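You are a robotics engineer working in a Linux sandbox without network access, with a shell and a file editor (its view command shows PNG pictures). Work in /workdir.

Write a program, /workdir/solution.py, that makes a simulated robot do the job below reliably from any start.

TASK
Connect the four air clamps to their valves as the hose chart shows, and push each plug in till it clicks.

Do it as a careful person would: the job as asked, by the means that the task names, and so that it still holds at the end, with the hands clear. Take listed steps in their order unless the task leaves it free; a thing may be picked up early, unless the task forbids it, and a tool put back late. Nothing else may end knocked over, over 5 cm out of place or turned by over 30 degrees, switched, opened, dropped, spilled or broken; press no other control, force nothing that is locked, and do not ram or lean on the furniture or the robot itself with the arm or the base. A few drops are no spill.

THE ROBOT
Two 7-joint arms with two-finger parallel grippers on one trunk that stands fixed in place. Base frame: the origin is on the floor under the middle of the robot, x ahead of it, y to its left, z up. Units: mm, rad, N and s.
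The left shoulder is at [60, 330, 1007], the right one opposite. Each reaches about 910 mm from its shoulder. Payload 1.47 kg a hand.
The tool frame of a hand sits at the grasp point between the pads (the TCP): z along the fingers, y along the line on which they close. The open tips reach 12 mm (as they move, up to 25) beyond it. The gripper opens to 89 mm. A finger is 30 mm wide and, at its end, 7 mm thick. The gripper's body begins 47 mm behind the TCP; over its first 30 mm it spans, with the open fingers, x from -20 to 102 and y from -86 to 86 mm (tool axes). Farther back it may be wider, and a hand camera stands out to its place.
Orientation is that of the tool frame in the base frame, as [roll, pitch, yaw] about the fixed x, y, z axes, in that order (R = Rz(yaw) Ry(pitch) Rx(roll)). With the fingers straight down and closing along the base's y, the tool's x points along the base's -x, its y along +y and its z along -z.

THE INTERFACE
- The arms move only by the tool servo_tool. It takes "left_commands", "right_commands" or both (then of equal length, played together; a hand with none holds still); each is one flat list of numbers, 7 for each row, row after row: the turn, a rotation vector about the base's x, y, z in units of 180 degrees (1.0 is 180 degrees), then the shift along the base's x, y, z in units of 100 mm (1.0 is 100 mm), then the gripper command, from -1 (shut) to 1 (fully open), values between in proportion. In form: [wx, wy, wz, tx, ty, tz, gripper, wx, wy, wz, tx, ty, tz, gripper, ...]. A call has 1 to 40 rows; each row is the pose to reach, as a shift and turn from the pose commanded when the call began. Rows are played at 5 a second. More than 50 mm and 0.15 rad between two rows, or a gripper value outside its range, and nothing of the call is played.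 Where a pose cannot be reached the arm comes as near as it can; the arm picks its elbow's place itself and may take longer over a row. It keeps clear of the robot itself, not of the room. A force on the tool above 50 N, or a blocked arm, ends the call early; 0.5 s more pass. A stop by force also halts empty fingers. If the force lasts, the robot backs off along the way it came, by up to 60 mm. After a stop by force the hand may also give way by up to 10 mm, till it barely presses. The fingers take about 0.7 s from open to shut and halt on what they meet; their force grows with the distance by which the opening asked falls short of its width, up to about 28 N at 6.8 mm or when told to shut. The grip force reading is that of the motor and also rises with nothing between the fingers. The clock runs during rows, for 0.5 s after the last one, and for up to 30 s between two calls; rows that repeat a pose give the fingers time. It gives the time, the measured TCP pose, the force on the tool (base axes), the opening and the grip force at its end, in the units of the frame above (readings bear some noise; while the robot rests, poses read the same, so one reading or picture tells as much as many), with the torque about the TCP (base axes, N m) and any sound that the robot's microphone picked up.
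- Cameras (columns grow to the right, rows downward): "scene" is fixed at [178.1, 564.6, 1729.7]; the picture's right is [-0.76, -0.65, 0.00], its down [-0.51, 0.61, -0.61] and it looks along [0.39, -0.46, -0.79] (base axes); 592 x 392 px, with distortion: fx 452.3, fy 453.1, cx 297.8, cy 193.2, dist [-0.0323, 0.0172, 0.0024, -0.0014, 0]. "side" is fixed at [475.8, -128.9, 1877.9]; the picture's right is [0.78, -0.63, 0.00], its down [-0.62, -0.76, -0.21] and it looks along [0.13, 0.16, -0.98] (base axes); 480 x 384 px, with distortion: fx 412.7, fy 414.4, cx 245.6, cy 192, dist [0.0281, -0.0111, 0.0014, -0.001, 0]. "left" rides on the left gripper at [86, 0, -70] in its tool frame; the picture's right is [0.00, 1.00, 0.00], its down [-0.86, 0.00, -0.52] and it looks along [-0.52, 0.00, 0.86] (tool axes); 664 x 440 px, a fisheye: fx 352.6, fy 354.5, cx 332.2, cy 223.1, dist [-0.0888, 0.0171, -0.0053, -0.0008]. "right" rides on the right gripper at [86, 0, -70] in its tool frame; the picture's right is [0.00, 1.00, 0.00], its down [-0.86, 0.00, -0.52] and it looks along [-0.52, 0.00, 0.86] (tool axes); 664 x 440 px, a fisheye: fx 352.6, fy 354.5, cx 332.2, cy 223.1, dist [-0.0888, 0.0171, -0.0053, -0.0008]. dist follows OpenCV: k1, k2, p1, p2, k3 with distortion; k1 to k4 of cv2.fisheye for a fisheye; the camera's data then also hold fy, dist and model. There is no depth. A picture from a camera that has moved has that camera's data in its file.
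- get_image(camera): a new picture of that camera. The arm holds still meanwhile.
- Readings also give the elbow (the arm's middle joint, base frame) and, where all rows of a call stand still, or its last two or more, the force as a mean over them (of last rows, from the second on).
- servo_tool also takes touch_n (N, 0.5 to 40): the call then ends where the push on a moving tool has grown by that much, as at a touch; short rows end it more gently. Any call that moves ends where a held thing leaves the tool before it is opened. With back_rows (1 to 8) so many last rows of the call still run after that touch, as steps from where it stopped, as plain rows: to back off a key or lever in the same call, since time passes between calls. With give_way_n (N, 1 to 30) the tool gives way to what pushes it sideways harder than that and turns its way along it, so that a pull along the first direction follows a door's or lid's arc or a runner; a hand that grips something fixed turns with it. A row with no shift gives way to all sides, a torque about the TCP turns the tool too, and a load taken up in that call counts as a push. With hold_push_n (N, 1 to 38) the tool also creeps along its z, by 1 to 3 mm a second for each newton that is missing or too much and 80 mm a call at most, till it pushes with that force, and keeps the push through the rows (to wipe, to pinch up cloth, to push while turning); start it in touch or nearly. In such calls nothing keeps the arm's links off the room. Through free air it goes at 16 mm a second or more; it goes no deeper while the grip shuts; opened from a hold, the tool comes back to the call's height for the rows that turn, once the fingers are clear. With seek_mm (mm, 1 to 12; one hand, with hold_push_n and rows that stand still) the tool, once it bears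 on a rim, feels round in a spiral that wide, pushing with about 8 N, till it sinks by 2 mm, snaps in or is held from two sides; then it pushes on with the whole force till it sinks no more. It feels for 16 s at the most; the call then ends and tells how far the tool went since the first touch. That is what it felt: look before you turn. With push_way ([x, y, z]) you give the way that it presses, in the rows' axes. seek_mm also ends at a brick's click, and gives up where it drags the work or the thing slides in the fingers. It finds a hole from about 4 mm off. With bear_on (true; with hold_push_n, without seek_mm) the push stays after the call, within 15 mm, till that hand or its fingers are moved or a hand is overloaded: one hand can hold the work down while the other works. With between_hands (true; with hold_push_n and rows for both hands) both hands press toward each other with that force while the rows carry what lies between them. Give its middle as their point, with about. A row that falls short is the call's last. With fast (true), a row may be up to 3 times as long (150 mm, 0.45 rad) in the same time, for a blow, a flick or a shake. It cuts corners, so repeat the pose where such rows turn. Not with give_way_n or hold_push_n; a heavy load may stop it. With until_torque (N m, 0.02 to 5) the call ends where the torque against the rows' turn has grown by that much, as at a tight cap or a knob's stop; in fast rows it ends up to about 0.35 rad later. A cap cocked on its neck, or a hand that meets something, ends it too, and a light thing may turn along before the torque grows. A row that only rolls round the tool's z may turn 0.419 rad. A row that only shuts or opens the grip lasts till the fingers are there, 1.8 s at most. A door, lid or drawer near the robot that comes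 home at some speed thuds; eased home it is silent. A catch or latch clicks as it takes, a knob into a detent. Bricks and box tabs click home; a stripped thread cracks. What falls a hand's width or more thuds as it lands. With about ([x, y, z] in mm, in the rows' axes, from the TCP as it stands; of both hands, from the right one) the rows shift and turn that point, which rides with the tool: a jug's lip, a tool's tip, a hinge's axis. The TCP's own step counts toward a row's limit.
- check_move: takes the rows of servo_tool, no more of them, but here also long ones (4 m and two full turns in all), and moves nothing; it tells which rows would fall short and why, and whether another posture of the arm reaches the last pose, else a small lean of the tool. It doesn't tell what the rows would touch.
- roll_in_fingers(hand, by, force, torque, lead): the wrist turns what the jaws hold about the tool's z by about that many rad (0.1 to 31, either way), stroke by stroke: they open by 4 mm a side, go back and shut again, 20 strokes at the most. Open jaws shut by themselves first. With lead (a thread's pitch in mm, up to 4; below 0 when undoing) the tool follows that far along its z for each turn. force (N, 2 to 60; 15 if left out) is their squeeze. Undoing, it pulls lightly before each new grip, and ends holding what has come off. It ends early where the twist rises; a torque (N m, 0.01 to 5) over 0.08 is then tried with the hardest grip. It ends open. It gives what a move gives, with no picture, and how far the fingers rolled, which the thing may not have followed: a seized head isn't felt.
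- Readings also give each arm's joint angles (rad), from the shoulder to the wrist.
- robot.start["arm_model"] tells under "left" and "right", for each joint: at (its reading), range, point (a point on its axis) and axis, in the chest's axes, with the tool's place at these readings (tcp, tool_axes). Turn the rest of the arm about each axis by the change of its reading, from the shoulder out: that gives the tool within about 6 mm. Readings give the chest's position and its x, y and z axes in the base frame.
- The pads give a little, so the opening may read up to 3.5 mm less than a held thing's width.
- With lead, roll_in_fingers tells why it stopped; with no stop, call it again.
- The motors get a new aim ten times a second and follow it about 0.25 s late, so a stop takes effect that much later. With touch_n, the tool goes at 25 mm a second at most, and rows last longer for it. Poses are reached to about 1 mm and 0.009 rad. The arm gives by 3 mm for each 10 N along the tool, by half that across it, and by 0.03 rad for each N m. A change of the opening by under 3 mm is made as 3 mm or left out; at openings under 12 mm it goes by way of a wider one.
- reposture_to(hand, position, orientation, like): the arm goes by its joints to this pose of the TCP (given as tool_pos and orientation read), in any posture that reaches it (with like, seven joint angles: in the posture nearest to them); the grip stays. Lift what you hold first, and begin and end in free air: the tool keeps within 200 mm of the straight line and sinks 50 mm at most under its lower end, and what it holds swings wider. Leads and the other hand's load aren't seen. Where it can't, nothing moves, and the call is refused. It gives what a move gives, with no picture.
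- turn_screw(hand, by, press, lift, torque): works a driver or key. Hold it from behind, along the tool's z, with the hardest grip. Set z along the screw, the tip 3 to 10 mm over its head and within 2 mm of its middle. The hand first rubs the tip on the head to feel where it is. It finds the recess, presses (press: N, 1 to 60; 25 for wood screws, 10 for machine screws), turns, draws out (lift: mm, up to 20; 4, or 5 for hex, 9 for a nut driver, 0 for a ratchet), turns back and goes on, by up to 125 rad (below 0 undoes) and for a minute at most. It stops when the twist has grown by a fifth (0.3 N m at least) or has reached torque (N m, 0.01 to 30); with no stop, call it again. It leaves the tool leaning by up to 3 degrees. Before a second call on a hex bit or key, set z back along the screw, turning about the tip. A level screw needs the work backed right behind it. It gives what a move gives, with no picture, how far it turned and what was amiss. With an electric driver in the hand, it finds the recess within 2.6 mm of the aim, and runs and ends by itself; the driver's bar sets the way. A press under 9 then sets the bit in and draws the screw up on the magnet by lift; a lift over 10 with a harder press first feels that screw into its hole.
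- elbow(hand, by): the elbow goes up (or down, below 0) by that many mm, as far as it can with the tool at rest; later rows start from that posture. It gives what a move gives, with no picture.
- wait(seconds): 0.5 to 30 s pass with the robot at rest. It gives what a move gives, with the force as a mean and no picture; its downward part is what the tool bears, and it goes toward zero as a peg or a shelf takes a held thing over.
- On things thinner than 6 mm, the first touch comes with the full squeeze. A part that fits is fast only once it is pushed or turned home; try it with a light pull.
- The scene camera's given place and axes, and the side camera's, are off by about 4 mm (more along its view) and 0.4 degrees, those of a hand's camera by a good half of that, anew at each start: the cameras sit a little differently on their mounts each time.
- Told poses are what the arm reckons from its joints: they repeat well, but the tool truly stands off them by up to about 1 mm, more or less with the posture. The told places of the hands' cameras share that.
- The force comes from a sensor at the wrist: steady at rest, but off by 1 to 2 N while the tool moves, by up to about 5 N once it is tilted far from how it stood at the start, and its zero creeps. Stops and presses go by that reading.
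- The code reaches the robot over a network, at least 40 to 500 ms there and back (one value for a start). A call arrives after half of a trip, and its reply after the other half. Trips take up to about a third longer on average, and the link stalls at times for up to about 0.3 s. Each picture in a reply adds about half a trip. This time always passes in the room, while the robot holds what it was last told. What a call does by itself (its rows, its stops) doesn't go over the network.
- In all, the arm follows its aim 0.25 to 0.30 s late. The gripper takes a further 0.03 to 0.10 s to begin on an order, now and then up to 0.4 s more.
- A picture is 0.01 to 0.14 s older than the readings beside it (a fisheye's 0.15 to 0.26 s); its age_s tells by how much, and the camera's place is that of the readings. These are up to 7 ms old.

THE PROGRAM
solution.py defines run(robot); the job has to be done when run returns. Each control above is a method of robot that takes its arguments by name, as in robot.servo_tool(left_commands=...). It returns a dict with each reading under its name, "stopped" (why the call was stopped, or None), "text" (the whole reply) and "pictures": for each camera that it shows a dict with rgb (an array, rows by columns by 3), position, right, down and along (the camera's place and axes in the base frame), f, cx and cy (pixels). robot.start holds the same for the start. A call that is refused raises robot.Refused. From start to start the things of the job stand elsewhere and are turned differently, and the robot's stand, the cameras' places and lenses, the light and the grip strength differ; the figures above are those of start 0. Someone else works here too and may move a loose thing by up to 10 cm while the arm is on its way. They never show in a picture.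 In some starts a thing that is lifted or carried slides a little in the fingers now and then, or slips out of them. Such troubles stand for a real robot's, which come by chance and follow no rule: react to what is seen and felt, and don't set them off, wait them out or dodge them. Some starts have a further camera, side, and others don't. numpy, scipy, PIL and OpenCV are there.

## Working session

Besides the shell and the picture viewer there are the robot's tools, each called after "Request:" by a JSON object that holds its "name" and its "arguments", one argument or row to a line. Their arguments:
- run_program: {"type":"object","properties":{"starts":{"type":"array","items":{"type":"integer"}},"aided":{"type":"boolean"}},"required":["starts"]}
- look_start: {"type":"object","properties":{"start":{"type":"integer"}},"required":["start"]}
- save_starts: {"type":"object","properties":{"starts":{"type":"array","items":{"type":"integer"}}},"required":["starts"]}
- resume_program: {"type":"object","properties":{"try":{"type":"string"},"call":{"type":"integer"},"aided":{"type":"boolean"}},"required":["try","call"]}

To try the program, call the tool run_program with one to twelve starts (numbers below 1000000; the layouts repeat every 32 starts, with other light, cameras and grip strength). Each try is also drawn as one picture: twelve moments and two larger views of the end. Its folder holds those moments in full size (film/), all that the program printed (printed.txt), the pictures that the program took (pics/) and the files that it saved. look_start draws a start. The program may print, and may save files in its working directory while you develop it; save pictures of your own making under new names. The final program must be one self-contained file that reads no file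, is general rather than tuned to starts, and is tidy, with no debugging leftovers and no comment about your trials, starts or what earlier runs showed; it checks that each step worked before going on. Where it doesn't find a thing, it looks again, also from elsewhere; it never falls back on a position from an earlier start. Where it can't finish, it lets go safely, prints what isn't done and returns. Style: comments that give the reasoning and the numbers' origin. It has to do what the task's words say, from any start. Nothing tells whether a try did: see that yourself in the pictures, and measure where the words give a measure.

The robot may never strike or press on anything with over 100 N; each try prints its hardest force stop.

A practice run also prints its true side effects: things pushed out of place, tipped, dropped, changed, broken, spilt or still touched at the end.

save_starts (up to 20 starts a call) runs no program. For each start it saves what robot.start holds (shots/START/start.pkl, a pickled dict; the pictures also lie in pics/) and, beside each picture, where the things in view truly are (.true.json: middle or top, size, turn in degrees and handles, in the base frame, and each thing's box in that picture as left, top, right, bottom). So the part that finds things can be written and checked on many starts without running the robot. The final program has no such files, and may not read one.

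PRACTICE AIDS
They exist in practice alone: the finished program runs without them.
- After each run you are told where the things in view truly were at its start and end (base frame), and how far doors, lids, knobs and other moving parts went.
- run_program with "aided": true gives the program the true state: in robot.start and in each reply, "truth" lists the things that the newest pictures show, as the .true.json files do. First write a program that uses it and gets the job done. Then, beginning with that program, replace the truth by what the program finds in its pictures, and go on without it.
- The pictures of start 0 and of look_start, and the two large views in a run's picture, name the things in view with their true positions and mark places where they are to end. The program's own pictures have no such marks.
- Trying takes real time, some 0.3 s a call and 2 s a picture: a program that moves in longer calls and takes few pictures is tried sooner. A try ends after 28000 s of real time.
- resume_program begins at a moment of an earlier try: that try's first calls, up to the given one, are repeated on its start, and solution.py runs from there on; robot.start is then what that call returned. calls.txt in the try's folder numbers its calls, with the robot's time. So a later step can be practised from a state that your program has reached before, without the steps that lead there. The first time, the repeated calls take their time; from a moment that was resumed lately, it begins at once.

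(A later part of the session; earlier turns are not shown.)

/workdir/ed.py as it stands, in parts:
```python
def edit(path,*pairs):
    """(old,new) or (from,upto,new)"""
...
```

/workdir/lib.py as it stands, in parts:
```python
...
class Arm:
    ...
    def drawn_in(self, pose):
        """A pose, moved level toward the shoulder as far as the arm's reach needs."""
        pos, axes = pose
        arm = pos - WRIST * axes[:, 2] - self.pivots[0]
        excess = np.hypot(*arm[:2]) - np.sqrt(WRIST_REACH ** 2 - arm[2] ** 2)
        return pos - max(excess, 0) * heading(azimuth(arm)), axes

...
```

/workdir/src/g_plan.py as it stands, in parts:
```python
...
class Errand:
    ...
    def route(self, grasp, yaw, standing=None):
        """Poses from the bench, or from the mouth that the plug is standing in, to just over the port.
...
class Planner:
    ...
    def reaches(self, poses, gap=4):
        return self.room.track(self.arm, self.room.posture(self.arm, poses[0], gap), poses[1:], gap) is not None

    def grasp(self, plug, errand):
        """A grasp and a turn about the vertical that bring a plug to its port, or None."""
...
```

```bash
cd /workdir && cat src/f_room.py src/g_plan.py
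```

```text
# ------------------------------------------------------------ keeping clear

def box_distance(points, low, high):
    return np.linalg.norm(np.maximum(np.maximum(low - points, points - high), 0), axis=1)


class Room:
    """What the arms have to keep clear of: bench, plate, standing plugs and chart."""

    def __init__(self):
        self.plate = None
        self.chart = None
        self.bench = BENCH_GUESS
        self.filled = set()

    def clearance(self, arm, joints):
        """The gap (mm) between an arm and the nearest of these things."""
        centres, radii = arm.balls(joints)
        if self.plate is None:
            # Before anything is known, allow for things 120 mm tall on the bench.
            return (centres[:, 2] - BENCH_GUESS - 120 - radii).min()
        local = self.plate.local(centres)
        gaps = [centres[:, 2] - self.plate.bench,
                box_distance(local, [-140, -170, -60], [75, 170, 15 - PORT_HEIGHT]),
                box_distance(local, [-125, -156, -60], [72, 156, 0])]
        for port in self.filled:
            mouth = self.plate.mouth(port)
            gaps.append(box_distance(centres, mouth - [7, 7, 0], mouth + [7, 7, 40]))
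        if self.chart is not None:
            gaps.append(self.chart.distance(centres))
        return (np.min(gaps, 0) - radii).min()

    def posture(self, arm, pose, gap=8, near=None):
        """Joint angles for a pose at which the arm is clear by gap, or None."""
        joints = arm.solve(*pose, near)
        return joints if joints is not None and self.clearance(arm, joints) >= gap else None

    def track(self, arm, joints, poses, gap=8):
        """The posture after going through poses without a change of branch, or None."""
        for pose in poses:
            joints = None if joints is None else self.posture(arm, pose, gap, joints)
        return joints

    def swing_is_clear(self, arm, start, end):
        """Whether a move by the joints keeps well over the bench and the hoses' arches."""
        floor = self.bench + 130
        for joints in np.linspace(start, end, 14)[1:-1]:
            pos, axes, _, _ = arm.forward(joints)
            tip = pos + FINGER_TIP * axes[:, 2]
            if tip[2] < floor or self.clearance(arm, joints) < 35:
                return False
            if self.chart is not None and self.chart.distance(tip[None])[0] < 50:
                return False
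        return True


# ------------------------------------------------------------------ planning

GRASP_AT = 12.0             # the fingers' corner goes to the middle of the hexagon
CORNER_GAP = 1.0            # that corner over the bench when the fingers shut
HOME_DEPTH = 10.5           # a clicked plug's tip under the port's mouth
SLANTS = np.radians([30, 35, 25, 40, 45, 50, 55])    # angles between a held plug and the fingers
# Where the camera stands off an upright plug, for the right arm. By choice it
# faces the robot: the fingers then shut along the row, and the arm reaches farthest.
FRONTS = np.radians([175, 185, 160, 193, 145, 222, 130, 232])
LANDING = 235.0             # a hose that is laid out ends about this far from its first port
UPRIGHT = np.pi / 2


def holding(way, front, slant):
    """Tool axes that hold a plug pointing along way, the camera on its front side."""
    return frame(np.cos(slant) * way - np.sin(slant) * front, np.sin(slant) * way + np.cos(slant) * front)


def corner_pose(point, axes):
    """The tool pose that puts the fingers' lowest corner at a point."""
    x = FINGER_HALF * np.clip(-50 * axes[2, 0], -1, 1)
    return point - axes @ [x, 0, FINGER_TIP], axes


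def shifted(pose, shift):
    return pose[0] + shift, pose[1]


class Grasp:
    """How a lying plug is taken: low from behind, by the fingers' corner.

    The fingers then stand only slant off the plug's axis, so that the hand can
    go down between the other plugs once the plug is upright.
    """

    def __init__(self, plug, slant, floor):
        self.plug, self.slant = plug, slant
        # The fingers' end slopes toward the tip; 9.6 mm across it passes the port's collar, which it has to clear.
        middle = plug.at(min(GRASP_AT, PLUG_TIP - HOME_DEPTH - 9.6 * np.tan(slant)))
        corner = middle - plug.top * (middle[2] - floor - CORNER_GAP) / plug.top[2]
        self.pose = corner_pose(corner, holding(plug.way, plug.top, slant))
        self.hover = shifted(self.pose, 55 * UP - 30 * plug.way)
        # The plug's tip, its direction and its side toward the camera, in tool axes.
        self.tip, self.way, self.front = np.array([plug.at(PLUG_TIP) - self.pose[0], plug.way, plug.top]) @ self.pose[1]

    def tip_pose(self, point, axes):
        return point - axes @ self.tip, axes

    def upright(self, point, front):
        return self.tip_pose(point, holding(-UP, heading(front), self.slant))

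    def carry(self, stations):
        """Poses that take the plug through stations of (its tip's place, pitch, yaw)."""
        keys = np.array([np.r_[point, pitch, yaw] for point, pitch, yaw in stations])
        steps = [keys[0]]
        for last, key in zip(keys, keys[1:]):
            count = int(max(np.linalg.norm((key - last)[:3]) / 80, np.linalg.norm((key - last)[3:]) / 0.4)) + 1
            steps += list(np.linspace(last, key, count + 1)[1:])
        axes = [turn(UP * yaw) @ turn(self.plug.side * (pitch - self.plug.tilt)) @ self.pose[1] for *_, pitch, yaw in steps]
        return [self.tip_pose(step[:3], a) for step, a in zip(steps, axes)]


class Errand:
    """Where a plug has to go.

    A hose's first plug has a direction outward from its port in which the rest
    of the hose is to be laid; its second has the anchor, the first one's port.
    """

    def __init__(self, arm, port, anchor=None, outward=None):
        self.arm, self.port, self.mouth, self.outward = arm, port, arm.plate.mouth(port), outward
        self.anchor = None if anchor is None else arm.plate.mouth(anchor)

    def hang(self):
        """Where the first plug is held for the whole hose to hang clear of the bench."""
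        return self.mouth + 300 * heading(self.outward) + 240 * UP

    def route(self, grasp, yaw, standing=None):
        """Poses from the bench, or from the mouth that the plug is standing in, to just over the port.

        Turns are made with the fingers straight down, where they cost the least reach.
        Standing plugs reach 35 mm over the mouths, and their hoses about 90 mm.
        """
        tip, steep = grasp.plug.at(PLUG_TIP), UPRIGHT - grasp.slant
        stations = [(tip + 25 * UP, grasp.plug.tilt, 0)]
        if self.anchor is None:
            # A hose remembers its fold: carried low, it flips its other plug onto the plate.
            # So it is hung up, that plug is set down, and the hose is drawn straight toward the port.
            way, inward = heading(self.outward), wrap(self.outward + np.pi - grasp.plug.angle)
            if standing is None:
                stations += [((tip + self.hang()) / 2 + 105 * UP, 0.4, inward / 2)]
            else:
                stations = [(standing + 25 * UP, UPRIGHT, 0), (standing + 220 * UP, steep, 0)]
            stations += [(self.hang(), steep, inward), (self.mouth + 220 * way + 140 * UP, UPRIGHT, inward),
                         (self.mouth + 30 * way + 95 * UP, UPRIGHT, yaw)]
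        else:
            # An arc over the anchor leaves the hose no slack to snag with.
            stations += [(0.7 * tip + 0.3 * self.anchor + 140 * UP, steep, 0.15 * yaw),
                         (self.anchor + 180 * UP, steep, 0.9 * yaw), (self.mouth + 105 * UP, UPRIGHT, yaw)]
        poses = grasp.carry(stations + [(self.mouth + 55 * UP, UPRIGHT, yaw), (self.mouth + 22 * UP, UPRIGHT, yaw)])
        return poses[:1] + [self.arm.drawn_in(pose) for pose in poses[1:-1]] + poses[-1:]


class Planner:
    """Finds grasps and routes that one arm can follow."""

    def __init__(self, arm, room):
        self.arm, self.room, self.plate = arm, room, arm.plate

    def lying(self, point, angle):
        return Plug(None, np.r_[point[:2], self.plate.bench + PLUG_AXIS], angle, 0)

    def reaches(self, poses, gap=4):
        return self.room.track(self.arm, self.room.posture(self.arm, poses[0], gap), poses[1:], gap) is not None

    def grasp(self, plug, errand):
        """A grasp and a turn about the vertical that bring a plug to its port, or None."""
        for slant in SLANTS:
            grasp = Grasp(plug, slant, self.plate.bench)
            if not self.reaches([grasp.hover, grasp.pose], 6):
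                continue
            for front in -self.arm.side * FRONTS:
                down = grasp.upright(errand.mouth - (HOME_DEPTH + 3) * UP, front)
                if not self.reaches([down]):
                    continue
                short = wrap(front - plug.angle)
                for yaw in (short, short - 2 * np.pi * np.sign(short)):
                    if abs(yaw) < 5.3 and self.reaches([grasp.hover, grasp.pose] + errand.route(grasp, yaw) + [down]):
                        return grasp, yaw
        return None

    def unplugging(self, port, errand):
        """A grasp of a standing plug, its pose, and the route and turn that lay its hose out anew; or None."""
        mouth = self.plate.mouth(port)
        for slant, front, goal in itertools.product(SLANTS, -self.arm.side * FRONTS, -self.arm.side * FRONTS[:3]):
            grasp = Grasp(self.lying(mouth, front), slant, self.plate.bench)
            pose = grasp.upright(mouth - HOME_DEPTH * UP, front)
            route = errand.route(grasp, goal - front, mouth)
            if self.reaches([pose] + route + [grasp.upright(errand.mouth - (HOME_DEPTH + 3) * UP, goal)]):
                return grasp, pose, route, goal - front
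        return None

    def lanes(self, bench, link, own):
        """Directions from a link's outer port to lay its hose in, the roomiest first.

        The hose's own plugs, and what can be traced from them, are no obstacles.
        """
        room = bench.room_without([point for plug in own for point in
                                   (*bench.course(plug), *plug.at(np.arange(-12, 33, 4.0))[:, :2])])
        mouth, second = self.plate.mouth(link[0]), Errand(self.arm, link[1], link[0])
        options = []
        for angle in self.arm.side * np.radians(np.arange(45, 116, 5)):
            # The hose leaves the hand on the side away from the robot, and lands 0.12 rad off that way.
            errand = Errand(self.arm, link[0], outward=angle + 0.12 * self.arm.side)
            spot = self.lying(mouth + LANDING * heading(angle), angle)
            gaps = bench.grid.sample(room, spot.at(np.arange(-60, 61, 15.0)))
            # Nearer to the robot than the plate's clamps, the plug could swing over the bench's edge.
            if self.plate.local(errand.hang())[0] > -115:
                options.append((10 * abs(abs(angle) - 1.4) - np.minimum(gaps, 45).mean() - 0.5 * min(gaps.min(), 30),
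                                angle, errand, spot))
        for _, angle, errand, spot in sorted(options):
            hanging = (errand.hang() + 30 * UP, frame(-UP, -heading(angle)))
            if self.reaches([hanging]) and self.grasp(spot, second):
                yield errand, spot

    def staging_spots(self, bench, plug, errand):
        """A few bare places beside the plate from which a loose hose's plug can be brought to its port."""
        side, options = self.arm.side, []
        for x, y, angle in itertools.product(range(-120, 140, 20), range(200, 440, 20), (90, 60, 30, 0)):
            spot = self.lying(self.plate.centre + [x, side * y, 0], -side * np.radians(angle))
            room = bench.grid.sample(bench.room, spot.at(np.array([-40, -20, 0, 20, 45]))).min()
            if room > 12:
                options.append((max(0, 40 - room) / 5 + np.linalg.norm(spot.neck - plug.neck) / 200
                                + abs(angle - 70) / 60 + abs(wrap(spot.angle - plug.angle)) / 2, len(options), spot))
        spots = []
        for _, _, spot in sorted(options):
            # A margin of 25 mm and 15 degrees, since a towed plug does not land exactly.
            beyond = self.lying(spot.neck + [25, 0, 0], spot.angle - side * 0.25)
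            if (all(spot.distance(other) > 35 for other in spots)
                    and self.reaches([Grasp(beyond, SLANTS[0], self.plate.bench).pose]) and self.grasp(spot, errand)):
                spots.append(spot)
                if len(spots) == 4:
                    break
        return spots

    def tow(self, bench, plug, spots):
        """Where to take a plug's hose, and the poses that lay the plug on one of the spots; or None."""
        course = bench.course(plug)
        course = np.c_[course, np.full(len(course), self.plate.bench + 0.5)]
        things = np.maximum(np.maximum(*bench.colour.values()), bench.steel)
        options = []
        for index in range(4, 14):
            way = unit(course[index - 1] - course[index + 1])
            busy = max(bench.spots(things, np.r_[course[index, :2], azimuth(way)], lattice(range(-14, 15, 2), (side,)))
                       for side in (-17, -14, -11, -8, 8, 11, 14, 17))
            for skew, slant, flip in itertools.product((0, -25, 25, -50, 50), (90, 70, 110, 55, 42), (0, 1)):
                cost = 20 * busy + 0.3 * index + abs(skew) / 30 + abs(slant - 80) / 40
                options.append((cost, index, azimuth(way) + np.radians(skew), np.radians(slant), flip))
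        tried = set()
        for _, index, angle, slant, flip in sorted(options):
            key = (index // 4, round(angle / 0.3), slant, flip)
            take = corner_pose(course[index], holding(heading(angle + flip * np.pi), UP, slant))
            if key in tried or tried.add(key) or not self.reaches([shifted(take, 60 * UP), take], 6):
                continue
            for spot in spots:
                # The plug is hung up, set down on its tip, and laid by drawing the hose back.
                lead = PLUG_BOOT + HOSE_STEP * index
                end = spot.at(-lead) + (3 - PLUG_AXIS) * UP
                start, over = course[index], end + (lead + 25) * spot.way
                yaw = wrap(spot.angle - angle)
                poses = [corner_pose(start + (lead + 45) * UP + (over - start) * share, turn(UP * yaw * share) @ take[1])
                         for share in np.linspace(0, 1, 7)]
                poses += [corner_pose(p, poses[-1][1]) for p in (end + 15 * spot.way + 6 * UP, end)]
                if self.reaches([take] + poses, 6):
                    return take, poses
        return None
```

```bash
cd /workdir && cat src/h_hand.py
```

```text
# ------------------------------------------------------------------ handling

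GRASP_OPENING = 20.0        # 3.5 mm to spare on either side of the hexagon's corners
SAFE_HEIGHT = 190.0         # finger tips over the bench between steps: over the hoses' arches


class Hand(Arm):
    """An arm that gets about the room, looks, and handles plugs."""

    def __init__(self, robot, name, room):
        super().__init__(robot, name)
        self.room = room

    def lack(self, pose):
        """How far a pose's finger tips are under the safe height."""
        return self.room.bench + SAFE_HEIGHT - (pose[0] + FINGER_TIP * pose[1][:, 2])[2]

    def overhead(self, pose):
        """Poses at the safe height over a pose, drawn in more and more for the sake of reach."""
        inward = heading(azimuth(self.pivots[0] - pose[0]))
        return [shifted(pose, max(0, self.lack(pose)) * UP + back * inward) for back in (0, 30, 60, 100)]

    def rise(self):
        if self.lack((self.pos, self.axes)) > 10:
            poses = self.overhead((self.pos, self.axes))
            self.travel(next((p for p in poses if self.room.track(self, self.joints, [p], 0) is not None), poses[-1]))

    def go(self, pose):
        """Brings the empty hand to a pose from above."""
        self.rise()
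        postures = (self.room.posture(self, p) for p in self.overhead(pose))
        above = next((joints for joints in postures if joints is not None), None)
        if above is None:
            raise Setback(f"the {self.name} arm cannot reach a pose")
        if not self.room.swing_is_clear(self, self.joints, above):
            # Drawn in and up, the hand can turn as it likes.
            for joints in (self.joints, above):
                self.swing(np.r_[joints[0], 0.0, -0.3, 1.5, 0.0, 1.3, joints[6]])
        self.swing(above)
        self.travel(pose)

    def park(self):
        self.go((np.array([380.0, 520.0 * self.side, 1080.0]), frame(-UP, [0, -self.side, 0])))

    def look_from(self, eye, target, top):
        """A picture from eye; the hand rolls a little where the wrist needs that."""
        poses = [aimed(np.array(eye, float), np.array(target, float), turn(UP * roll) @ top)
                 for roll in (0, 0.25, -0.25, 0.5, -0.5, 0.8, -0.8)]
        self.go(next((p for p in poses if self.room.posture(self, p) is not None), poses[0]))
        return self.look()

    def find_plate(self):
        """Finds the ports, and this hand's camera error, from four different views."""
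        s = self.side
        for y in (50, -150, 250):
            view = self.look_from([500, s * max(y + 30, 0), BENCH_GUESS + 340], [660, s * y, BENCH_GUESS], [-1, 0, 0])
            pose = search_plate(view)
            if pose is not None:
                break
        else:
            raise Setback("the plate was not found")
        middle = pose[:3]
        near = np.array([middle[0], s * max(s * middle[1], 40), middle[2]])
        views = [view] + [self.look_from(near + eye, middle, top) for eye, top in (
            ([-110, 30 * s, 235], [-1, -0.5 * s, 0]), ([-30, 70 * s, 260], [0, -s, 0]), ([10, 0, 260], [1, 0, 0]))]
        plate, mount, agreeing = fit_plate(views, pose)
        if agreeing < 32:
            raise Setback("the ports do not fit the plate")
        # Each arm keeps its own plate, which takes up that arm's own errors.
        self.plate, self.mount = plate, mount
        self.room.plate, self.room.bench = plate, plate.bench

    def survey(self, shift):
        """Maps this arm's side of the bench from two pictures taken from one point."""
        centre, s = self.plate.centre, self.side
        below = np.array([centre[0] + 20, centre[1] + 280 * s, self.plate.bench])
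        eye = below + 340 * UP + np.multiply(shift, [1, s, 1])
        poses = [aimed(eye, below + [0, s * y, 0], np.array([0, -s, 0])) for y in (170, -50)]
        self.go(poses[0])
        self.set_opening(FULL_OPENING)
        views = [self.look()]
        self.travel(poses[1])
        views.append(self.look())
        return Map(views, self.plate, (centre[0] - 220, centre[0] + 300), sorted([centre[1], centre[1] + 620 * s]))

    # On the bench

    def touch_down(self, pose):
        """Lowers the open fingers' corner to the bench, and lifts it off again by a hair."""
        self.opening = GRASP_OPENING
        self.travel(shifted(pose, 25 * UP), shifted(pose, 12 * UP), rest=1)
        self.follow([shifted(pose, -5 * UP)], 1.5, touch_n=3)
        self.follow([(np.r_[pose[0][:2], self.pos[2] + CORNER_GAP], pose[1])])

    def tow(self, take, poses):
        self.go(shifted(take, 60 * UP))
        self.touch_down(take)
        self.set_opening(0)
        # The hose is 4 mm thick, and the pads give by 1 mm.
        if not 1 < self.width < 5.5:
            raise Setback(f"the fingers shut to {self.width} mm, which is not one hose")
        self.travel(*poses, step=20)
        self.set_opening(GRASP_OPENING)

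    def shut_on_plug(self):
        self.set_opening(0)
        # The hexagon is 11 mm over its flats and 12.7 mm over its corners.
        if not 10.2 < self.width < 13.6:
            raise Setback(f"the fingers shut to {self.width} mm, which is not the plug alone")

    def inspect(self, grasp):
        """The plug as two close looks show it: their parallax tells how high its neck is."""
        (x, y, _), plug = grasp.plug.neck, grasp.plug
        sightings, slopes = [], []
        for move, aside in ((self.go, 30), (self.travel, -30)):
            move(self.drawn_in(shifted(grasp.hover, aside * plug.side + 10 * UP)))
            close = Map([self.look()], self.plate, (x - 70, x + 70), (y - 70, y + 70), 0.5)
            seen = [p for p in close.plugs(0.2) if p.colour == plug.colour and p.distance(plug) < 14]
            if not seen:
                raise Setback("the plug is no longer there")
            sightings.append(seen[0])
            slopes.append((close.eye - seen[0].neck) / (close.eye - seen[0].neck)[2])
        spread = slopes[0] - slopes[1]
        # The 1.5 mm taken off are the measure's noise; most plugs lie flat.
        height = np.clip((sightings[1].neck - sightings[0].neck) @ spread / (spread @ spread + 0.01), 0, 20)
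        height = min(height, max(0, 2 * (height - 1.5)))
        # A lifted plug rests on its hexagon's front edge, and from 18 degrees on, on its nipple.
        tilt = np.interp(height, [0, 7, 12.7, 20], np.radians([0, 18, 30, 45]))
        neck = (sightings[0].neck + sightings[1].neck + height * (slopes[0] + slopes[1])) / 2
        return Plug(plug.colour, neck, azimuth(sightings[0].way + sightings[1].way), plug.score, tilt)

    def pick(self, grasp, yaw):
        """Takes a plug after a close look at it; returns the grasp and turn as they now are."""
        made = Grasp(self.inspect(grasp), grasp.slant, self.plate.bench)
        self.touch_down(made.pose)
        self.shut_on_plug()
        return made, yaw + wrap(grasp.plug.angle - made.plug.angle)

    def sight(self, grasp, colour):
        """Corrects how far out the plug sits in the fingers, by where the camera sees its boot."""
        view = self.look()
        along = np.arange(-26, 32, 0.25)
        spots = (grasp.tip + 4.5 * grasp.front + np.multiply.outer(along - PLUG_TIP, grasp.way)[:, None]
                 + np.multiply.outer([-11, 11, -2.7, 0, 2.7], [0, 1, 0]))
        tint = warmth(view.sample(view.rgb, self.pos + spots @ self.axes.T))
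        paint = ramp(tint if colour == "yellow" else -tint, 0.2, 0.45)
        # Colour on the fingers as well is a hose that passes in front, and tells nothing.
        paint = (paint[:, 2:].mean(1) - 0.5) * (1 - paint[:, :2].max(1))
        # The boot is 9 mm of paint before 15 mm of steel; its face looks 0.7 mm farther out than it is.
        fits = np.correlate(paint, np.r_[np.full(36, 1 / 36), np.full(60, -1 / 60)], "valid")
        if fits.max() > 0.45:
            grasp.tip = grasp.tip + (along[fits.argmax() + 36] - 0.7) * grasp.way

    # At the port

    def depth(self, grasp, mouth):
        return mouth[2] - (self.pos + self.axes @ grasp.tip)[2]

    def lean(self, by, load):
        """Presses down by that many mm more (about 1 N each) and yields to the side load.

        The arm gives mostly in its shoulder. Turning the aim about the shoulder
        makes up for just that, where aiming straight down would bend the plug.
        """
        lever = self.pos - self.pivots[0]
        spin = unit(np.cross(UP, lever)) * by / np.hypot(*lever[:2])
        shift = np.cross(spin, lever) + 0.1 * load * [1, 1, 0]
        count = int(abs(by) / 2.5) + 1
        self.send([(spin * k / count, shift * k / count) for k in range(1, count + 1)])

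    def ease(self, rest):
        """Takes the load off the hand, so that it doesn't jump when it opens."""
        for _ in range(4):
            load = self.force - rest
            if abs(load[2]) < 2.5 and np.linalg.norm(load) < 4.5:
                break
            self.lean(-0.8 * load[2], load)

    def stir(self, grasp, mouth, front):
        """Circles the nipple just over the port, to push off a hose that sags onto it.

        Such a hose would be pinched under the hexagon. 11 mm out, it drops between the collars.
        """
        axes = np.array([heading(front), heading(front + np.pi / 2)])
        standing = np.reshape([self.plate.mouth(port) for port in self.room.filled], (-1, 3))
        path = [mouth + 8 * UP, mouth + 1.5 * UP]
        for angle in front + np.arange(10) * np.pi / 4:
            for radius in (11, 8, 5, 0):
                point = mouth + radius * heading(angle) + 1.5 * UP
                # The fingers, as far up as a standing plug reaches, cover this box.
                if box_distance((standing - point) @ axes.T, [-8, -14], [45, 14]).min(initial=9) > 8:
                    break
            path.append(point)
        self.travel(*[grasp.upright(point, front) for point in path + [mouth + 1.5 * UP]], step=6)

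    def seat(self, grasp, mouth, front):
        """Sets the nipple into the port, feeling about for it; returns the force at rest, or None."""
        # The camera cannot see how the plug lies toward or away from it, so that way comes first.
        for ahead, aside in ((0, 0), (4, 0), (-4, 0), (0, 3.5), (0, -3.5), (8, 0), (-8, 0)):
            aim = mouth + ahead * heading(front) + aside * heading(front + np.pi / 2)
            self.travel(grasp.upright(aim + 4 * UP, front))
            self.travel(grasp.upright(aim + 3 * UP, front), rest=2)
            rest, touched = self.force, None
            for _ in range(16):
                load, depth = self.force - rest, self.depth(grasp, mouth)
                if touched is None and load[2] > 1.5:
                    touched = depth
                if load[2] > 11 or depth > HOME_DEPTH:
                    break
                if touched is None:
                    self.send([(np.zeros(3), -2 * UP)])
                else:
                    self.lean(3, load)
            # In the hole the nipple sinks by 2 to 4 mm under 11 N; on the rim it stays put.
            if touched is not None and touched < 6 and depth - touched > 1.2:
                return rest
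            self.ease(rest)
            self.travel((self.pos + (depth + 7) * UP, self.axes), step=6)
        return None

    def push(self, grasp, mouth, rest):
        """Leans on the plug till it has clicked and is right down, or till the fingers slip.

        The click takes about 22 N. A hand that gets deeper than the plug can go is slipping on it.
        """
        for _ in range(16):
            load = self.force - rest
            if load[2] > (22 if self.heard("snap") else 30) or self.depth(grasp, mouth) > HOME_DEPTH + 1:
                break
            self.lean(4 if load[2] < 16 else 2.5, load)
        self.ease(rest)

    def regrip(self, grasp, mouth):
        """Takes the standing plug anew, deeper between the pads, where they hold 30 N rather than 18."""
        axes = self.axes
        self.set_opening(19)
        self.travel((mouth + max(13, 9 + 5 * np.tan(grasp.slant)) * UP - axes @ [-3, 0, FINGER_TIP], axes), step=8, rest=2)
        rest = self.force
        self.shut_on_plug()
        # A plug that is seated but not home stands about 5 mm deep.
        grasp.tip = (mouth - 5 * UP - self.pos) @ self.axes
        return rest

    @staticmethod
    def doorway(pose, front):
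        """Poses that lead the open fingers off a standing plug, away from its hose."""
        return [shifted(pose, 25 * heading(front) + 25 * UP), shifted(pose, 50 * heading(front) + 90 * UP)]

    def press_home(self, grasp, port, rest):
        """Pushes a seated plug in; tells whether it clicked and is seen to be right down."""
        mouth = self.plate.mouth(port)
        self.sounds.clear()
        for attempt in range(3):
            if attempt:
                rest = self.regrip(grasp, mouth)
                self.sight(grasp, port[2])
            self.push(grasp, mouth, rest)
            self.sight(grasp, port[2])
            # A hose under the hexagon would keep it 3 mm up.
            if self.heard("snap") and self.depth(grasp, mouth) > HOME_DEPTH - 1.8:
                return True
        return False

    def insert(self, grasp, route, front, port):
        """Carries the held plug along the route and pushes it home."""
        mouth = self.plate.mouth(port)
        self.travel(*route, step=30)
        for _ in range(3):
            if self.width < 8:
                raise Setback("the plug slipped out of the fingers")
            self.sight(grasp, port[2])
            self.stir(grasp, mouth, front)
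            rest = self.seat(grasp, mouth, front)
            if rest is None:
                break
            if self.press_home(grasp, port, rest):
                self.room.filled.add(port)
                self.set_opening(22)
                self.travel(*self.doorway((self.pos, self.axes), front), step=20)
                return
            self.travel((self.pos + 25 * UP, self.axes), step=5)
        # Rather than dropped on the plate, the plug is taken back the way it came.
        self.travel((self.pos + 25 * UP, self.axes), step=5)
        self.travel(*route[::-1], step=30)
        raise Setback("the plug did not go in")

    def unplug(self, pose, front, port):
        doorway = self.doorway(pose, front)
        self.opening = 24
        self.go(doorway[1])
        self.travel(doorway[0], pose, step=12)
        self.shut_on_plug()
        self.room.filled.discard(port)
        self.travel(shifted(pose, 35 * UP), step=5)
        self.sounds.clear()
```

```bash
cd /workdir && cat src/i_job.py debug_tail.py lg.py build.sh ed.py
```

```text
# ------------------------------------------------------------------- the job

# Shifts of the survey's eye (ahead, outward, up), for another look after a setback.
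VIEWPOINTS = ((0, 0, 0), (-70, 40, -40), (30, -50, -50))


def clutter(bench, plug):
    """How much of other hoses and plugs lies where the fingers take a plug, 0 to 1.

    A hose along the fingers' way reads 1, one across it 0.2, and one over the plug thrice that.
    """
    pose, paint = np.r_[plug.neck[:2], plug.angle], np.maximum(*bench.colour.values())
    return max(weight * bench.spots(image, pose, lattice(np.arange(3, 20), (side,)))
               for image, sides, weight in ((paint, range(-18, 19, 2), 1), (paint, (0,), 3),
                                            (bench.steel, (-17, -14, 14, 17), 1))
               for side in sides)


def hoses(bench, plugs):
    """The plugs of one colour in groups, as the hoses most likely join them."""
    costs = {(i, j): bench.pair_cost(plugs[i], plugs[j]) for i, j in itertools.combinations(range(len(plugs)), 2)}
    choices = [pairs for count in range(3) for pairs in itertools.combinations(costs, count)
               if len({i for pair in pairs for i in pair}) == 2 * count]
    best = min(choices, key=lambda pairs: sum(costs[pair] - 24 for pair in pairs))
    groups = [[plugs[i] for i in pair] for pair in best]
    # False finds score under 0.45.
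    return groups + [[p] for p in plugs if p.score > 0.45 and not any(p in group for group in groups)]


def free_end(bench, plugs, anchor, spare):
    """The plug whose hose comes from the anchor, or None.

    Taking a plug of the colour's other hose would join the wrong ports, so a choice also
    has to account for that hose, whose plugs were last seen as spare. Costs are as in a trace.
    """
    def moved(plug):
        return min([8] + [plug.distance(old) / 5 for old in spare])

    def rest_cost(rest):
        ways = [(24 if spare else 0, ())]
        if spare:
            ways += [(14 + moved(p), (p,)) for p in rest]
            ways += [((moved(a) + moved(b) + bench.pair_cost(a, b)) / 2, (a, b)) for a, b in itertools.combinations(rest, 2)]
        return min(cost + 15 * sum(p.score > 0.45 and p not in used for p in rest) for cost, used in ways)

    options = [(10 + rest_cost(plugs), 0, None)]
    for plug in plugs:
        if plug.score > 0.35 and np.linalg.norm(plug.neck - anchor) < HOSE_LENGTH + 20:
            cost = 6 * (1 - plug.score) + 8 - moved(plug) + bench.anchor_cost(plug, anchor) / 2
            options.append((cost + rest_cost([p for p in plugs if p is not plug]), len(options), plug))
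    return min(options)[2]


class Job:
    def __init__(self, robot):
        self.room = Room()
        self.hands = {name: Hand(robot, name, self.room) for name in ("left", "right")}
        self.busy = None
        self.links = []     # (hand, outer port, inner port), in the order of work
        self.spare = {}     # for a hand and a colour, the plugs of the hose not yet taken
        self.setbacks = 0
        self.tows = 0

    def use(self, hand):
        """Gives the bench to one hand at a time."""
        for other in self.hands.values():
            if other is not hand and self.busy in (other, None):
                other.park()
        self.busy = hand

    def begin(self, hand, bench, links):
        """Takes the easiest hose for one of the links and plugs it into the outer port."""
        planner, plugs, options = Planner(hand, self.room), bench.plugs(), []
        for link in links:
            mine = [p for p in plugs if p.colour == link[0][2]][:5]
            errand = Errand(hand, link[0], outward=hand.side * 1.6)
            # A plug in the outermost port would stand in the way of the hose from the one beside it.
            outermost = link[0][2] == ("blue" if hand.side > 0 else "yellow")
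            for own in hoses(bench, mine):
                for plug in own:
                    cost = (12 * clutter(bench, plug) + 6 * max(clutter(bench, p) for p in own) + 4 * (2 - len(own))
                            + np.linalg.norm(plug.neck - errand.mouth) / 100 + (0 if planner.grasp(plug, errand) else 3)
                            + 4 * outermost)
                    options.append((cost, len(options), link, plug, own, [p for p in mine if p not in own and p.score > 0.45]))
        if not options:
            raise Setback("no hose was found")
        _, _, link, plug, own, self.spare[hand, link[0][2]] = min(options)
        errands = [errand for errand, _ in itertools.islice(planner.lanes(bench, link, own), 3)]
        if not errands:
            raise Setback("there is no room to lay a hose out")
        if not any(self.bring(hand, bench, plug, errand) for errand in errands):
            self.tow(hand, planner.tow(bench, plug, planner.staging_spots(bench, plug, errands[0])))

    def finish(self, hand, bench, link):
        """Plugs in the second end of a hose that has its first in one of the link's ports."""
        planner, colour = Planner(hand, self.room), link[0][2]
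        plugs = [p for p in bench.plugs() if p.colour == colour]
        plug = None
        if link[0] in self.room.filled:
            plug = free_end(bench, plugs, hand.plate.mouth(link[0]), self.spare[hand, colour])
        if plug and self.bring(hand, bench, plug, Errand(hand, link[1], link[0])):
            return
        lanes = list(itertools.islice(planner.lanes(bench, link, [plug] if plug else []), 6))
        # The hose springs back from any other way than straight out from its port.
        tow = plug and self.tows < 2 and planner.tow(bench, plug, [spot for _, spot in lanes if spot.distance(plug) > 35])
        if tow:
            self.tow(hand, tow)
            return
        # Wherever the free end has got to, the plugged one can be found: start from that again.
        port = link[0] if link[0] in self.room.filled else link[1]
        for errand, _ in lanes:
            plan = planner.unplugging(port, errand)
            if plan:
                grasp, pose, route, yaw = plan
                self.tows = 0
                hand.unplug(pose, grasp.plug.angle, port)
                hand.insert(grasp, route, grasp.plug.angle + yaw, errand.port)
                return
        raise Setback("a hose's second plug is out of reach")

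    def bring(self, hand, bench, plug, errand):
        """Plugs a plug in if it can be taken as it lies; tells whether it could."""
        plan = clutter(bench, plug) < 0.4 and Planner(hand, self.room).grasp(plug, errand)
        if plan:
            grasp, yaw = hand.pick(*plan)
            hand.insert(grasp, errand.route(grasp, yaw), grasp.plug.angle + yaw, errand.port)
            self.tows = 0
        return bool(plan)

    def tow(self, hand, plan):
        if not plan:
            raise Setback("a plug is out of reach")
        self.tows += 1
        hand.tow(*plan)

    def step(self):
        """Does the next thing that the ports' state asks for."""
        todo = sorted((l for l in self.links if not self.room.filled >= set(l[1:])),
                      key=lambda l: -len(self.room.filled & set(l[1:])))
        hand, outer, inner = todo[0]
        self.use(hand)
        bench = hand.survey(VIEWPOINTS[self.setbacks % len(VIEWPOINTS)])
        if self.room.filled & {outer, inner}:
            self.finish(hand, bench, (outer, inner))
        else:
            self.begin(hand, bench, [l[1:] for l in todo if l[1][:2] == outer[:2]])

    def work(self):
        left, right = self.hands["left"], self.hands["right"]
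        for hand in (left, right):
            self.use(hand)
            hand.find_plate()
        for hand, outer, inner in ((right, ("clamp", 3), ("valve", 1)), (left, ("clamp", 0), ("valve", 2)),
                                   (left, ("valve", 0), ("clamp", 1)), (right, ("valve", 3), ("clamp", 2))):
            self.links += [(hand, (*outer, colour), (*inner, colour)) for colour in COLOURS]
        idle = 0
        while len(self.room.filled) < len(PORTS) and idle < 8:
            before = len(self.room.filled)
            try:
                self.step()
                self.setbacks = 0
            except Setback as setback:
                print("trying again:", setback)
                self.setbacks += 1
                self.busy.set_opening(GRASP_OPENING)
                self.busy.rise()
            idle = 0 if len(self.room.filled) > before else idle + 1
        self.busy.park()


def run(robot):
    job = Job(robot)
    try:
        job.work()
    except Setback as setback:
        print("not done:", setback)


# ======== DEBUG TAIL ========
import time as _t, pickle as _pk, traceback as _tb
np.set_printoptions(precision=1, suppress=True, linewidth=200)
_log = open('log.txt', 'w', buffering=1); _S = {'t': 0, 'n': 0, 'call': 0}
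def _L(*a): print('%6.1f #%d' % (_S['t'], _S['call']), *a, file=_log)
def _f(v):
    if isinstance(v, Plug): return '%s(%.0f,%.0f,%.0f|%.2f)' % ((v.colour or 's')[0], v.neck[0], v.neck[1], np.degrees(v.angle), v.score) + ('t%.0f' % np.degrees(v.tilt) if v.tilt else '')
    if isinstance(v, Grasp): return 'G[%s %.0f]' % (_f(v.plug), np.degrees(v.slant))
    if isinstance(v, Errand): return 'E' + _f(v.port) + ('' if v.outward is None else '@%.0f' % np.degrees(v.outward))
    if isinstance(v, Arm): return v.name[0]
    if isinstance(v, (Map, View)): return '.'
    if isinstance(v, tuple) and len(v) == 3 and v[0] in ('clamp', 'valve') if isinstance(v, tuple) and v and isinstance(v[0], str) else False: return '%s%d%s' % (v[0][0].upper(), v[1] + 1, v[2][0])
    if isinstance(v, np.ndarray): return 'R' if v.shape == (3, 3) else str(v) if v.size < 8 else 'arr'
    if isinstance(v, (list, tuple)): return '(' + ' '.join(_f(x) for x in v[:9]) + ')'
    if isinstance(v, (float, np.floating)): return '%.2f' % v
    return str(v)[:150]
def _wrap(cls, name, quiet=False):
    raw = cls.__dict__.get(name)
    if raw is None: return
    static = isinstance(raw, staticmethod); f = getattr(cls, name)
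    def g(*a, **k):
        t = _t.process_time(); args = ' '.join(_f(x) for x in a[0 if static else 1:])
        if not quiet: _L('>', name, args[:60] if name not in ('regrip', 'pick') else '')
        try: r = f(*a, **k)
        except Setback as e: _L('!', name, e); raise
        if quiet or r is not None: _L('<', name, args if name == 'bring' else '', '=', _f(r))
        return r
    setattr(cls, name, staticmethod(g) if static else g)
for _n in 'find_plate tow pick regrip unplug park'.split(): _wrap(Hand, _n)
_sg = Hand.sight
def _sight(h, g, c):
    t = g.tip; _sg(h, g, c); _L('< sight = %.1f/%.1f' % ((g.tip - t) @ g.way, h.plate.centre[2] - (h.pos + h.axes @ g.tip)[2]))
Hand.sight = _sight
_ac = Map.anchor_cost
def _acost(m, p, a):
    r = _ac(m, p, a); _L('anchor_cost', _f(p), '%.1f' % r); return r
Map.anchor_cost = _acost
for _n in 'inspect seat press_home'.split(): _wrap(Hand, _n, True)
for _n in 'begin finish verify read_chart'.split(): _wrap(Job, _n)
for _n in 'bring'.split(): _wrap(Job, _n, True)
for _n in 'staging_spots'.split(): _wrap(Planner, _n, True)
def _wrapf(name):
    f = globals()[name]
    def g(*a):
        r = f(*a); _L('<', name, '=', _f(r)); return r
    globals()[name] = g
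_br = Job.bring
def _bring(j, h, b, p, e):
    _L('clutter %.2f' % clutter(b, p)); return _br(j, h, b, p, e)
Job.bring = _bring
for _n in 'hoses free_end'.split(): _wrapf(_n)
def _draw(m, plugs, k=1.3):
    im = np.uint8(np.clip(m.rgb * 1.2, 0, 255))[..., ::-1].copy(); k = k * (1 if m.grid.step < 1 else m.grid.step); im = cv2.resize(im, None, fx=k, fy=k)[::-1, ::-1].copy(); H, W = im.shape[:2]
    def px(p): g = ((np.asarray(p)[:2] - m.grid.origin) / m.grid.step + .5) * k; return (int(round(W - g[1] - .5)), int(round(H - g[0] - .5)))
    for p in plugs:
        cv2.polylines(im, [np.array([px(p.at(a, l)) for a, l in ((0, -6.3), (23, -6.3), (32, 0), (23, 6.3), (0, 6.3))])], True, (0, 0, 255), 1)
        cv2.putText(im, '%.2f' % p.score, px(p.at(36)), 0, .4, (0, 90, 0), 1)
    cv2.putText(im, '#%d %.0fs' % (_S['call'], _S['t']), (5, 18), 0, .6, (0, 0, 255), 2)
    return im
_plugs = Map.plugs
def _pl(m, *a, **k):
    r = _plugs(m, *a, **k); _L('plugs', _f(r))
    cv2.imwrite('%s_%04d.jpg' % ('m' if m.grid.step >= 1 else 'c', _S['call']), _draw(m, r)); return r
Map.plugs = _pl
class _Spy:
    def __init__(s, r): s.r = r; s.start = r.start; s.Refused = r.Refused
    def __getattr__(s, n):
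        def g(**k):
            _S['call'] += 1; r = getattr(s.r, n)(**k); _S['t'] = r.get('time', _S['t'])
            h = k.get('hand') or ('left' if 'left_commands' in k else 'right' if 'right_commands' in k else None)
            if h: _L('   ', n[:5], len(k.get(h + '_commands', [])) // 7, np.array(r[h + '_tool_pos']), 'F', np.array(r[h + '_force']), 'w', r[h + '_width'], 'q', np.array(r[h + '_joint angles']), r['stopped'] or '', r.get('heard') or '', 'SHORT' if 'short' in r['text'] or 'reach' in r['text'] else '')
            elif r.get('heard'): _L('   ', n, r['heard'])
            return r
        return g
_run = run
def run(robot):
    t = _t.time(); import builtins
    globals()['print'] = lambda *a, **k: builtins.print(*a, **k) if k else (builtins.print(*a), _L('PRINT', *a))
    try: _run(_Spy(robot))
    except Exception: _tb.print_exc(file=_log); print(_tb.format_exc()[-400:])
    print('end t=%.0f real=%.0f calls=%d' % (_S['t'], _t.time() - t, _S['call']))
import sys,re
# compact log: one line per step
run=sys.argv[1]; t0=float(sys.argv[2]) if len(sys.argv)>2 else 0; t1=float(sys.argv[3]) if len(sys.argv)>3 else 1e9
out=[];cur=None
for l in open(f'runs/{run}/log.txt'):
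    m=re.match(r' *([\d.]+) #(\d+) (.*)',l)
    if not m: out.append(l.rstrip()); continue
    t,c,r=float(m[1]),m[2],m[3].strip()
    if not t0<=t<=t1: continue
    if r.startswith('> begin') or r.startswith('> finish'):
        out.append('%4.0f #%s %s %s'%(t,c,r[2:3].upper(),r.split()[2])); continue
    if not out: out.append('')
    if r.startswith('< bring'):
        p=r.split(); s=' %s %s%s'%(p[4],p[5][1:],'+' if p[-1]=='True' else '-')
        if not out[-1].endswith(s): out[-1]+=s
    elif r.startswith('< free_end') and r.endswith('None'): out[-1]+=' fe=None'
    elif r.startswith('< sight'): out[-1]+=' '+r.split()[-1].replace('.0','')
    elif r.startswith('< inspect') and ')t' in r: out[-1]+=' '+r[r.index(')t')+1:]
    elif r.startswith('< press_home') and 'False' in r: out[-1]+=' NOTHOME'
    elif r.startswith('< seat') and 'None' in r: out[-1]+=' NOSEAT'
    elif r.startswith('clutter') and float(r[8:])>0.15 and r[8:] not in out[-1]: out[-1]+=' c'+r[8:]
    elif r.startswith('> regrip'): out[-1]+=' rg'
    elif r.startswith('> tow'): out[-1]+=' TOW'
    elif r.startswith('> unplug'): out[-1]+=' UNPLUG'
    elif r.startswith('PRINT'): out[-1]+=' !'+r[20:75]
    elif r.startswith(('servo','repos','wait')):
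        for w in ('pop','thud','crack','force','blocked','left the'):
            if w in r and 'as was asked' not in r: out[-1]+=' [%s#%s]'%(w,c)
last=None
for o in out:
    if o[10:]!=last: print(o)
    last=o[10:]
#!/bin/bash
# build.sh [debug file]: lib.py = the sources; solution.py = the sources (+ a debug tail)
cd /workdir; cat src/?_*.py > lib.py; cat lib.py $@ > solution.py
def edit(path,*pairs):
    """(old,new) or (from,upto,new)"""
    s=open(path).read()
    for p in pairs:
        if len(p)==2:
            assert p[0] in s,(path,p[0]); s=s.replace(p[0],p[1])
        else:
            a=s.index(p[0]); b=s.index(p[1],a) if p[1] else len(s); s=s[:a]+p[2]+s[b:]
    open(path,'w').write(s)
```

View /workdir/start0/pics/000_scene.png

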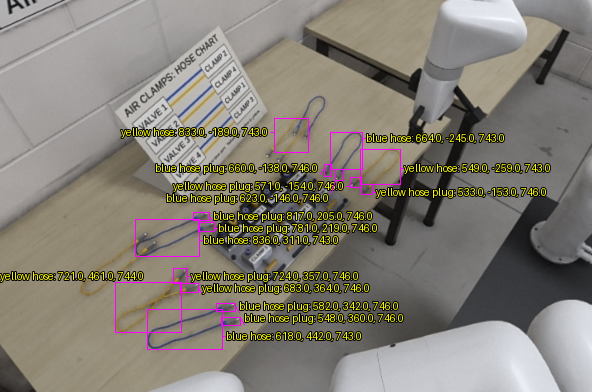

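```bash
cd /workdir && cat t14.py t13.py rr.py mont.py; ls runs | tail -20; ls shots/0 shots/0/pics
```

```text
from lib import *; import pickle
np.set_printoptions(precision=2,suppress=True)
class Rb: start=pickle.load(open('shots/0/start.pkl','rb'))
room=Room(); H={n:Hand(Rb,n,room) for n in ('left','right')}
C=lambda k,c:('clamp',k-1,{'b':'blue','y':'yellow'}[c]); V=lambda k,c:('valve',k-1,{'b':'blue','y':'yellow'}[c])
for h,cy,p,o,i,f in (('right',-20,(686,-308,-104),C(4,'b'),V(2,'b'),[]),('right',-20,(654,-342,-115),C(4,'y'),V(2,'y'),[C(4,'b'),V(2,'b')]),('left',-20,(731,232,100),V(1,'y'),C(2,'y'),[C(1,'b'),C(1,'y')]),('right',-70,(617,-423,-91),C(4,'b'),V(2,'b'),[]),('right',-70,(682,-400,-46),C(4,'b'),V(2,'b'),[])):
    h=H[h]; pl=h.plate=room.plate=Plate([668.5,cy,794,0]); room.bench=pl.bench; room.filled=set(f+[o]); P=Planner(h,room)
    plug=P.lying(np.array(p[:2]),np.radians(p[2])); e=Errand(h,i,o); r=P.grasp(plug,e); print(p,r and (np.degrees(r[0].slant),np.degrees(r[1])+p[2]))
    if r: continue
    for s in sorted(SLANTS):
        g=Grasp(plug,s,pl.bench); q=h.solve(*g.pose); q0=h.solve(*g.hover)
        out=''
        if q is not None and q0 is not None:
          for fr in -h.side*FRONTS[:6]:
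            yaw=fr-plug.angle; qq=q; n=0
            for pose in e.route(g,yaw):
                qq=room.posture(h,pose,4,qq)
                if qq is None: break
                n+=1
            out+=' %d/%d%s'%(n,len(e.route(g,yaw)),'-D'[P.reaches([g.upright(e.mouth-13.5*UP,fr)])])
        print('  %.0f'%np.degrees(s),q,None if q is None else round(room.clearance(h,q)),out)
from lib import *; import pickle,time,sys
class Rb: start=pickle.load(open('shots/0/start.pkl','rb'))
room=Room(); H={n:Hand(Rb,n,room) for n in ('left','right')}
order=[(H[h],(*o,c),(*i,c)) for h,o,i in (('right',("clamp",3),("valve",1)),('left',("clamp",0),("valve",2)),('left',("valve",0),("clamp",1)),('right',("valve",3),("clamp",2))) for c in COLOURS]
for cy in (-120,82):
    pl=Plate([668.5,cy,794,0]); room.plate=pl; room.bench=pl.bench
    for k,(h,o,i) in enumerate(order):
        h.plate=pl; P=Planner(h,room)
        room.filled={p for _,a,b in order[:k//2*2] for p in (a,b)}|set(order[k^1][1:])|{o}
        out=''
        for a in range(45,126,10):
            ang=h.side*np.radians(a); spot=P.lying(pl.mouth(o)+LANDING*heading(ang),ang); e=Errand(h,o,outward=ang+.1*h.side)
            hang=P.reaches([(e.hang()+30*UP,frame(-UP,-heading(ang)))])
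            g=any(P.reaches([Grasp(spot,s,pl.bench).hover,Grasp(spot,s,pl.bench).pose],6) for s in SLANTS)
            r=P.grasp(spot,Errand(h,i,o))
            out+=' %s%s%s'%('-H'[hang],'-G'[g],'%2.0f'%np.degrees(r[0].slant) if r else '--')
        d=lambda p:''.join('-Y'[any(P.reaches([Grasp(spot,s,pl.bench).upright(pl.mouth(p)-13.5*UP,-h.side*f)]) for s in SLANTS)] for f in FRONTS)
        print(cy,o[0][0],o[1]+1,o[2][0],out,d(o),d(i))
# offline helpers for runs
import glob,json,re,numpy as np,cv2
from geo import load
import lib
from lib import *
np.set_printoptions(precision=2,suppress=True,linewidth=170)
def files(run): return [f for f in sorted(glob.glob(f'runs/{run}/pics/*.png'),key=lambda f:int(f.split('/')[-1].split('_')[0])) if '/000_' not in f]
def bycall(run):
    c=[int(l.split()[0]) for l in open(f'runs/{run}/calls.txt') if 'get_image' in l]
    return dict(zip(c,files(run)))
def calib(run,h):
    V=[View(load(f)) for f in files(run) if h in f][:4]
    pl,m,n=fit_plate(V,search_plate(V[0])); return pl,m
import sys,cv2,numpy as np
def montage(ims,cols,out=None):
    h=max(i.shape[0] for i in ims); w=max(i.shape[1] for i in ims)
    rows=(len(ims)+cols-1)//cols
    M=np.zeros((rows*h,cols*w,3),np.uint8)
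    for k,i in enumerate(ims):
        M[k//cols*h:k//cols*h+i.shape[0],k%cols*w:k%cols*w+i.shape[1]]=i
    if out: cv2.imwrite(out,M)
    return M
if __name__=='__main__':
    montage([cv2.imread(p) for p in sys.argv[3:]],int(sys.argv[2]),sys.argv[1])
010_start29
010_start31
010_start4
010_start6
010_start8
011_start0
011_start1
011_start4
012_start4
013_start0
013_start1
013_start4
014_start0
014_start1
014_start2
014_start4
015_start0
015_start1
015_start2
015_start4
shots/0:
pics
start.pkl

shots/0/pics:
000_left.json
000_left.png
000_left.true.json
000_right.json
000_right.png
000_right.true.json
000_scene.json
000_scene.png
000_scene.true.json
000_side.json
000_side.png
000_side.true.json
```

```bash
cd /workdir && python3 - <<'E'
from ed import edit
edit('src/g_plan.py',
("""            if not self.reaches([grasp.hover, grasp.pose], 6):
                continue
""","""            take = [self.arm.drawn_in(grasp.hover), grasp.pose]
            if not self.reaches(take, 6):
                continue
"""),
("self.reaches([grasp.hover, grasp.pose] + errand.route(grasp, yaw) + [down])","self.reaches(take + errand.route(grasp, yaw) + [down])"))
E
./build.sh debug_tail.py; python3 t14.py 2>&1 | cut -c1-170
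```

```text
(686, -308, -104) (np.float64(35.0), np.float64(174.99999999999994))
(654, -342, -115) (np.float64(35.0), np.float64(175.0))
(731, 232, 100) None
  25 None None 
  30 None None 
  35 None None 
  40 None None 
  45 None None 
  50 None None 
  55 None None 
(617, -423, -91) (np.float64(29.999999999999996), np.float64(175.0))
(682, -400, -46) (np.float64(29.999999999999996), np.float64(175.0))
```

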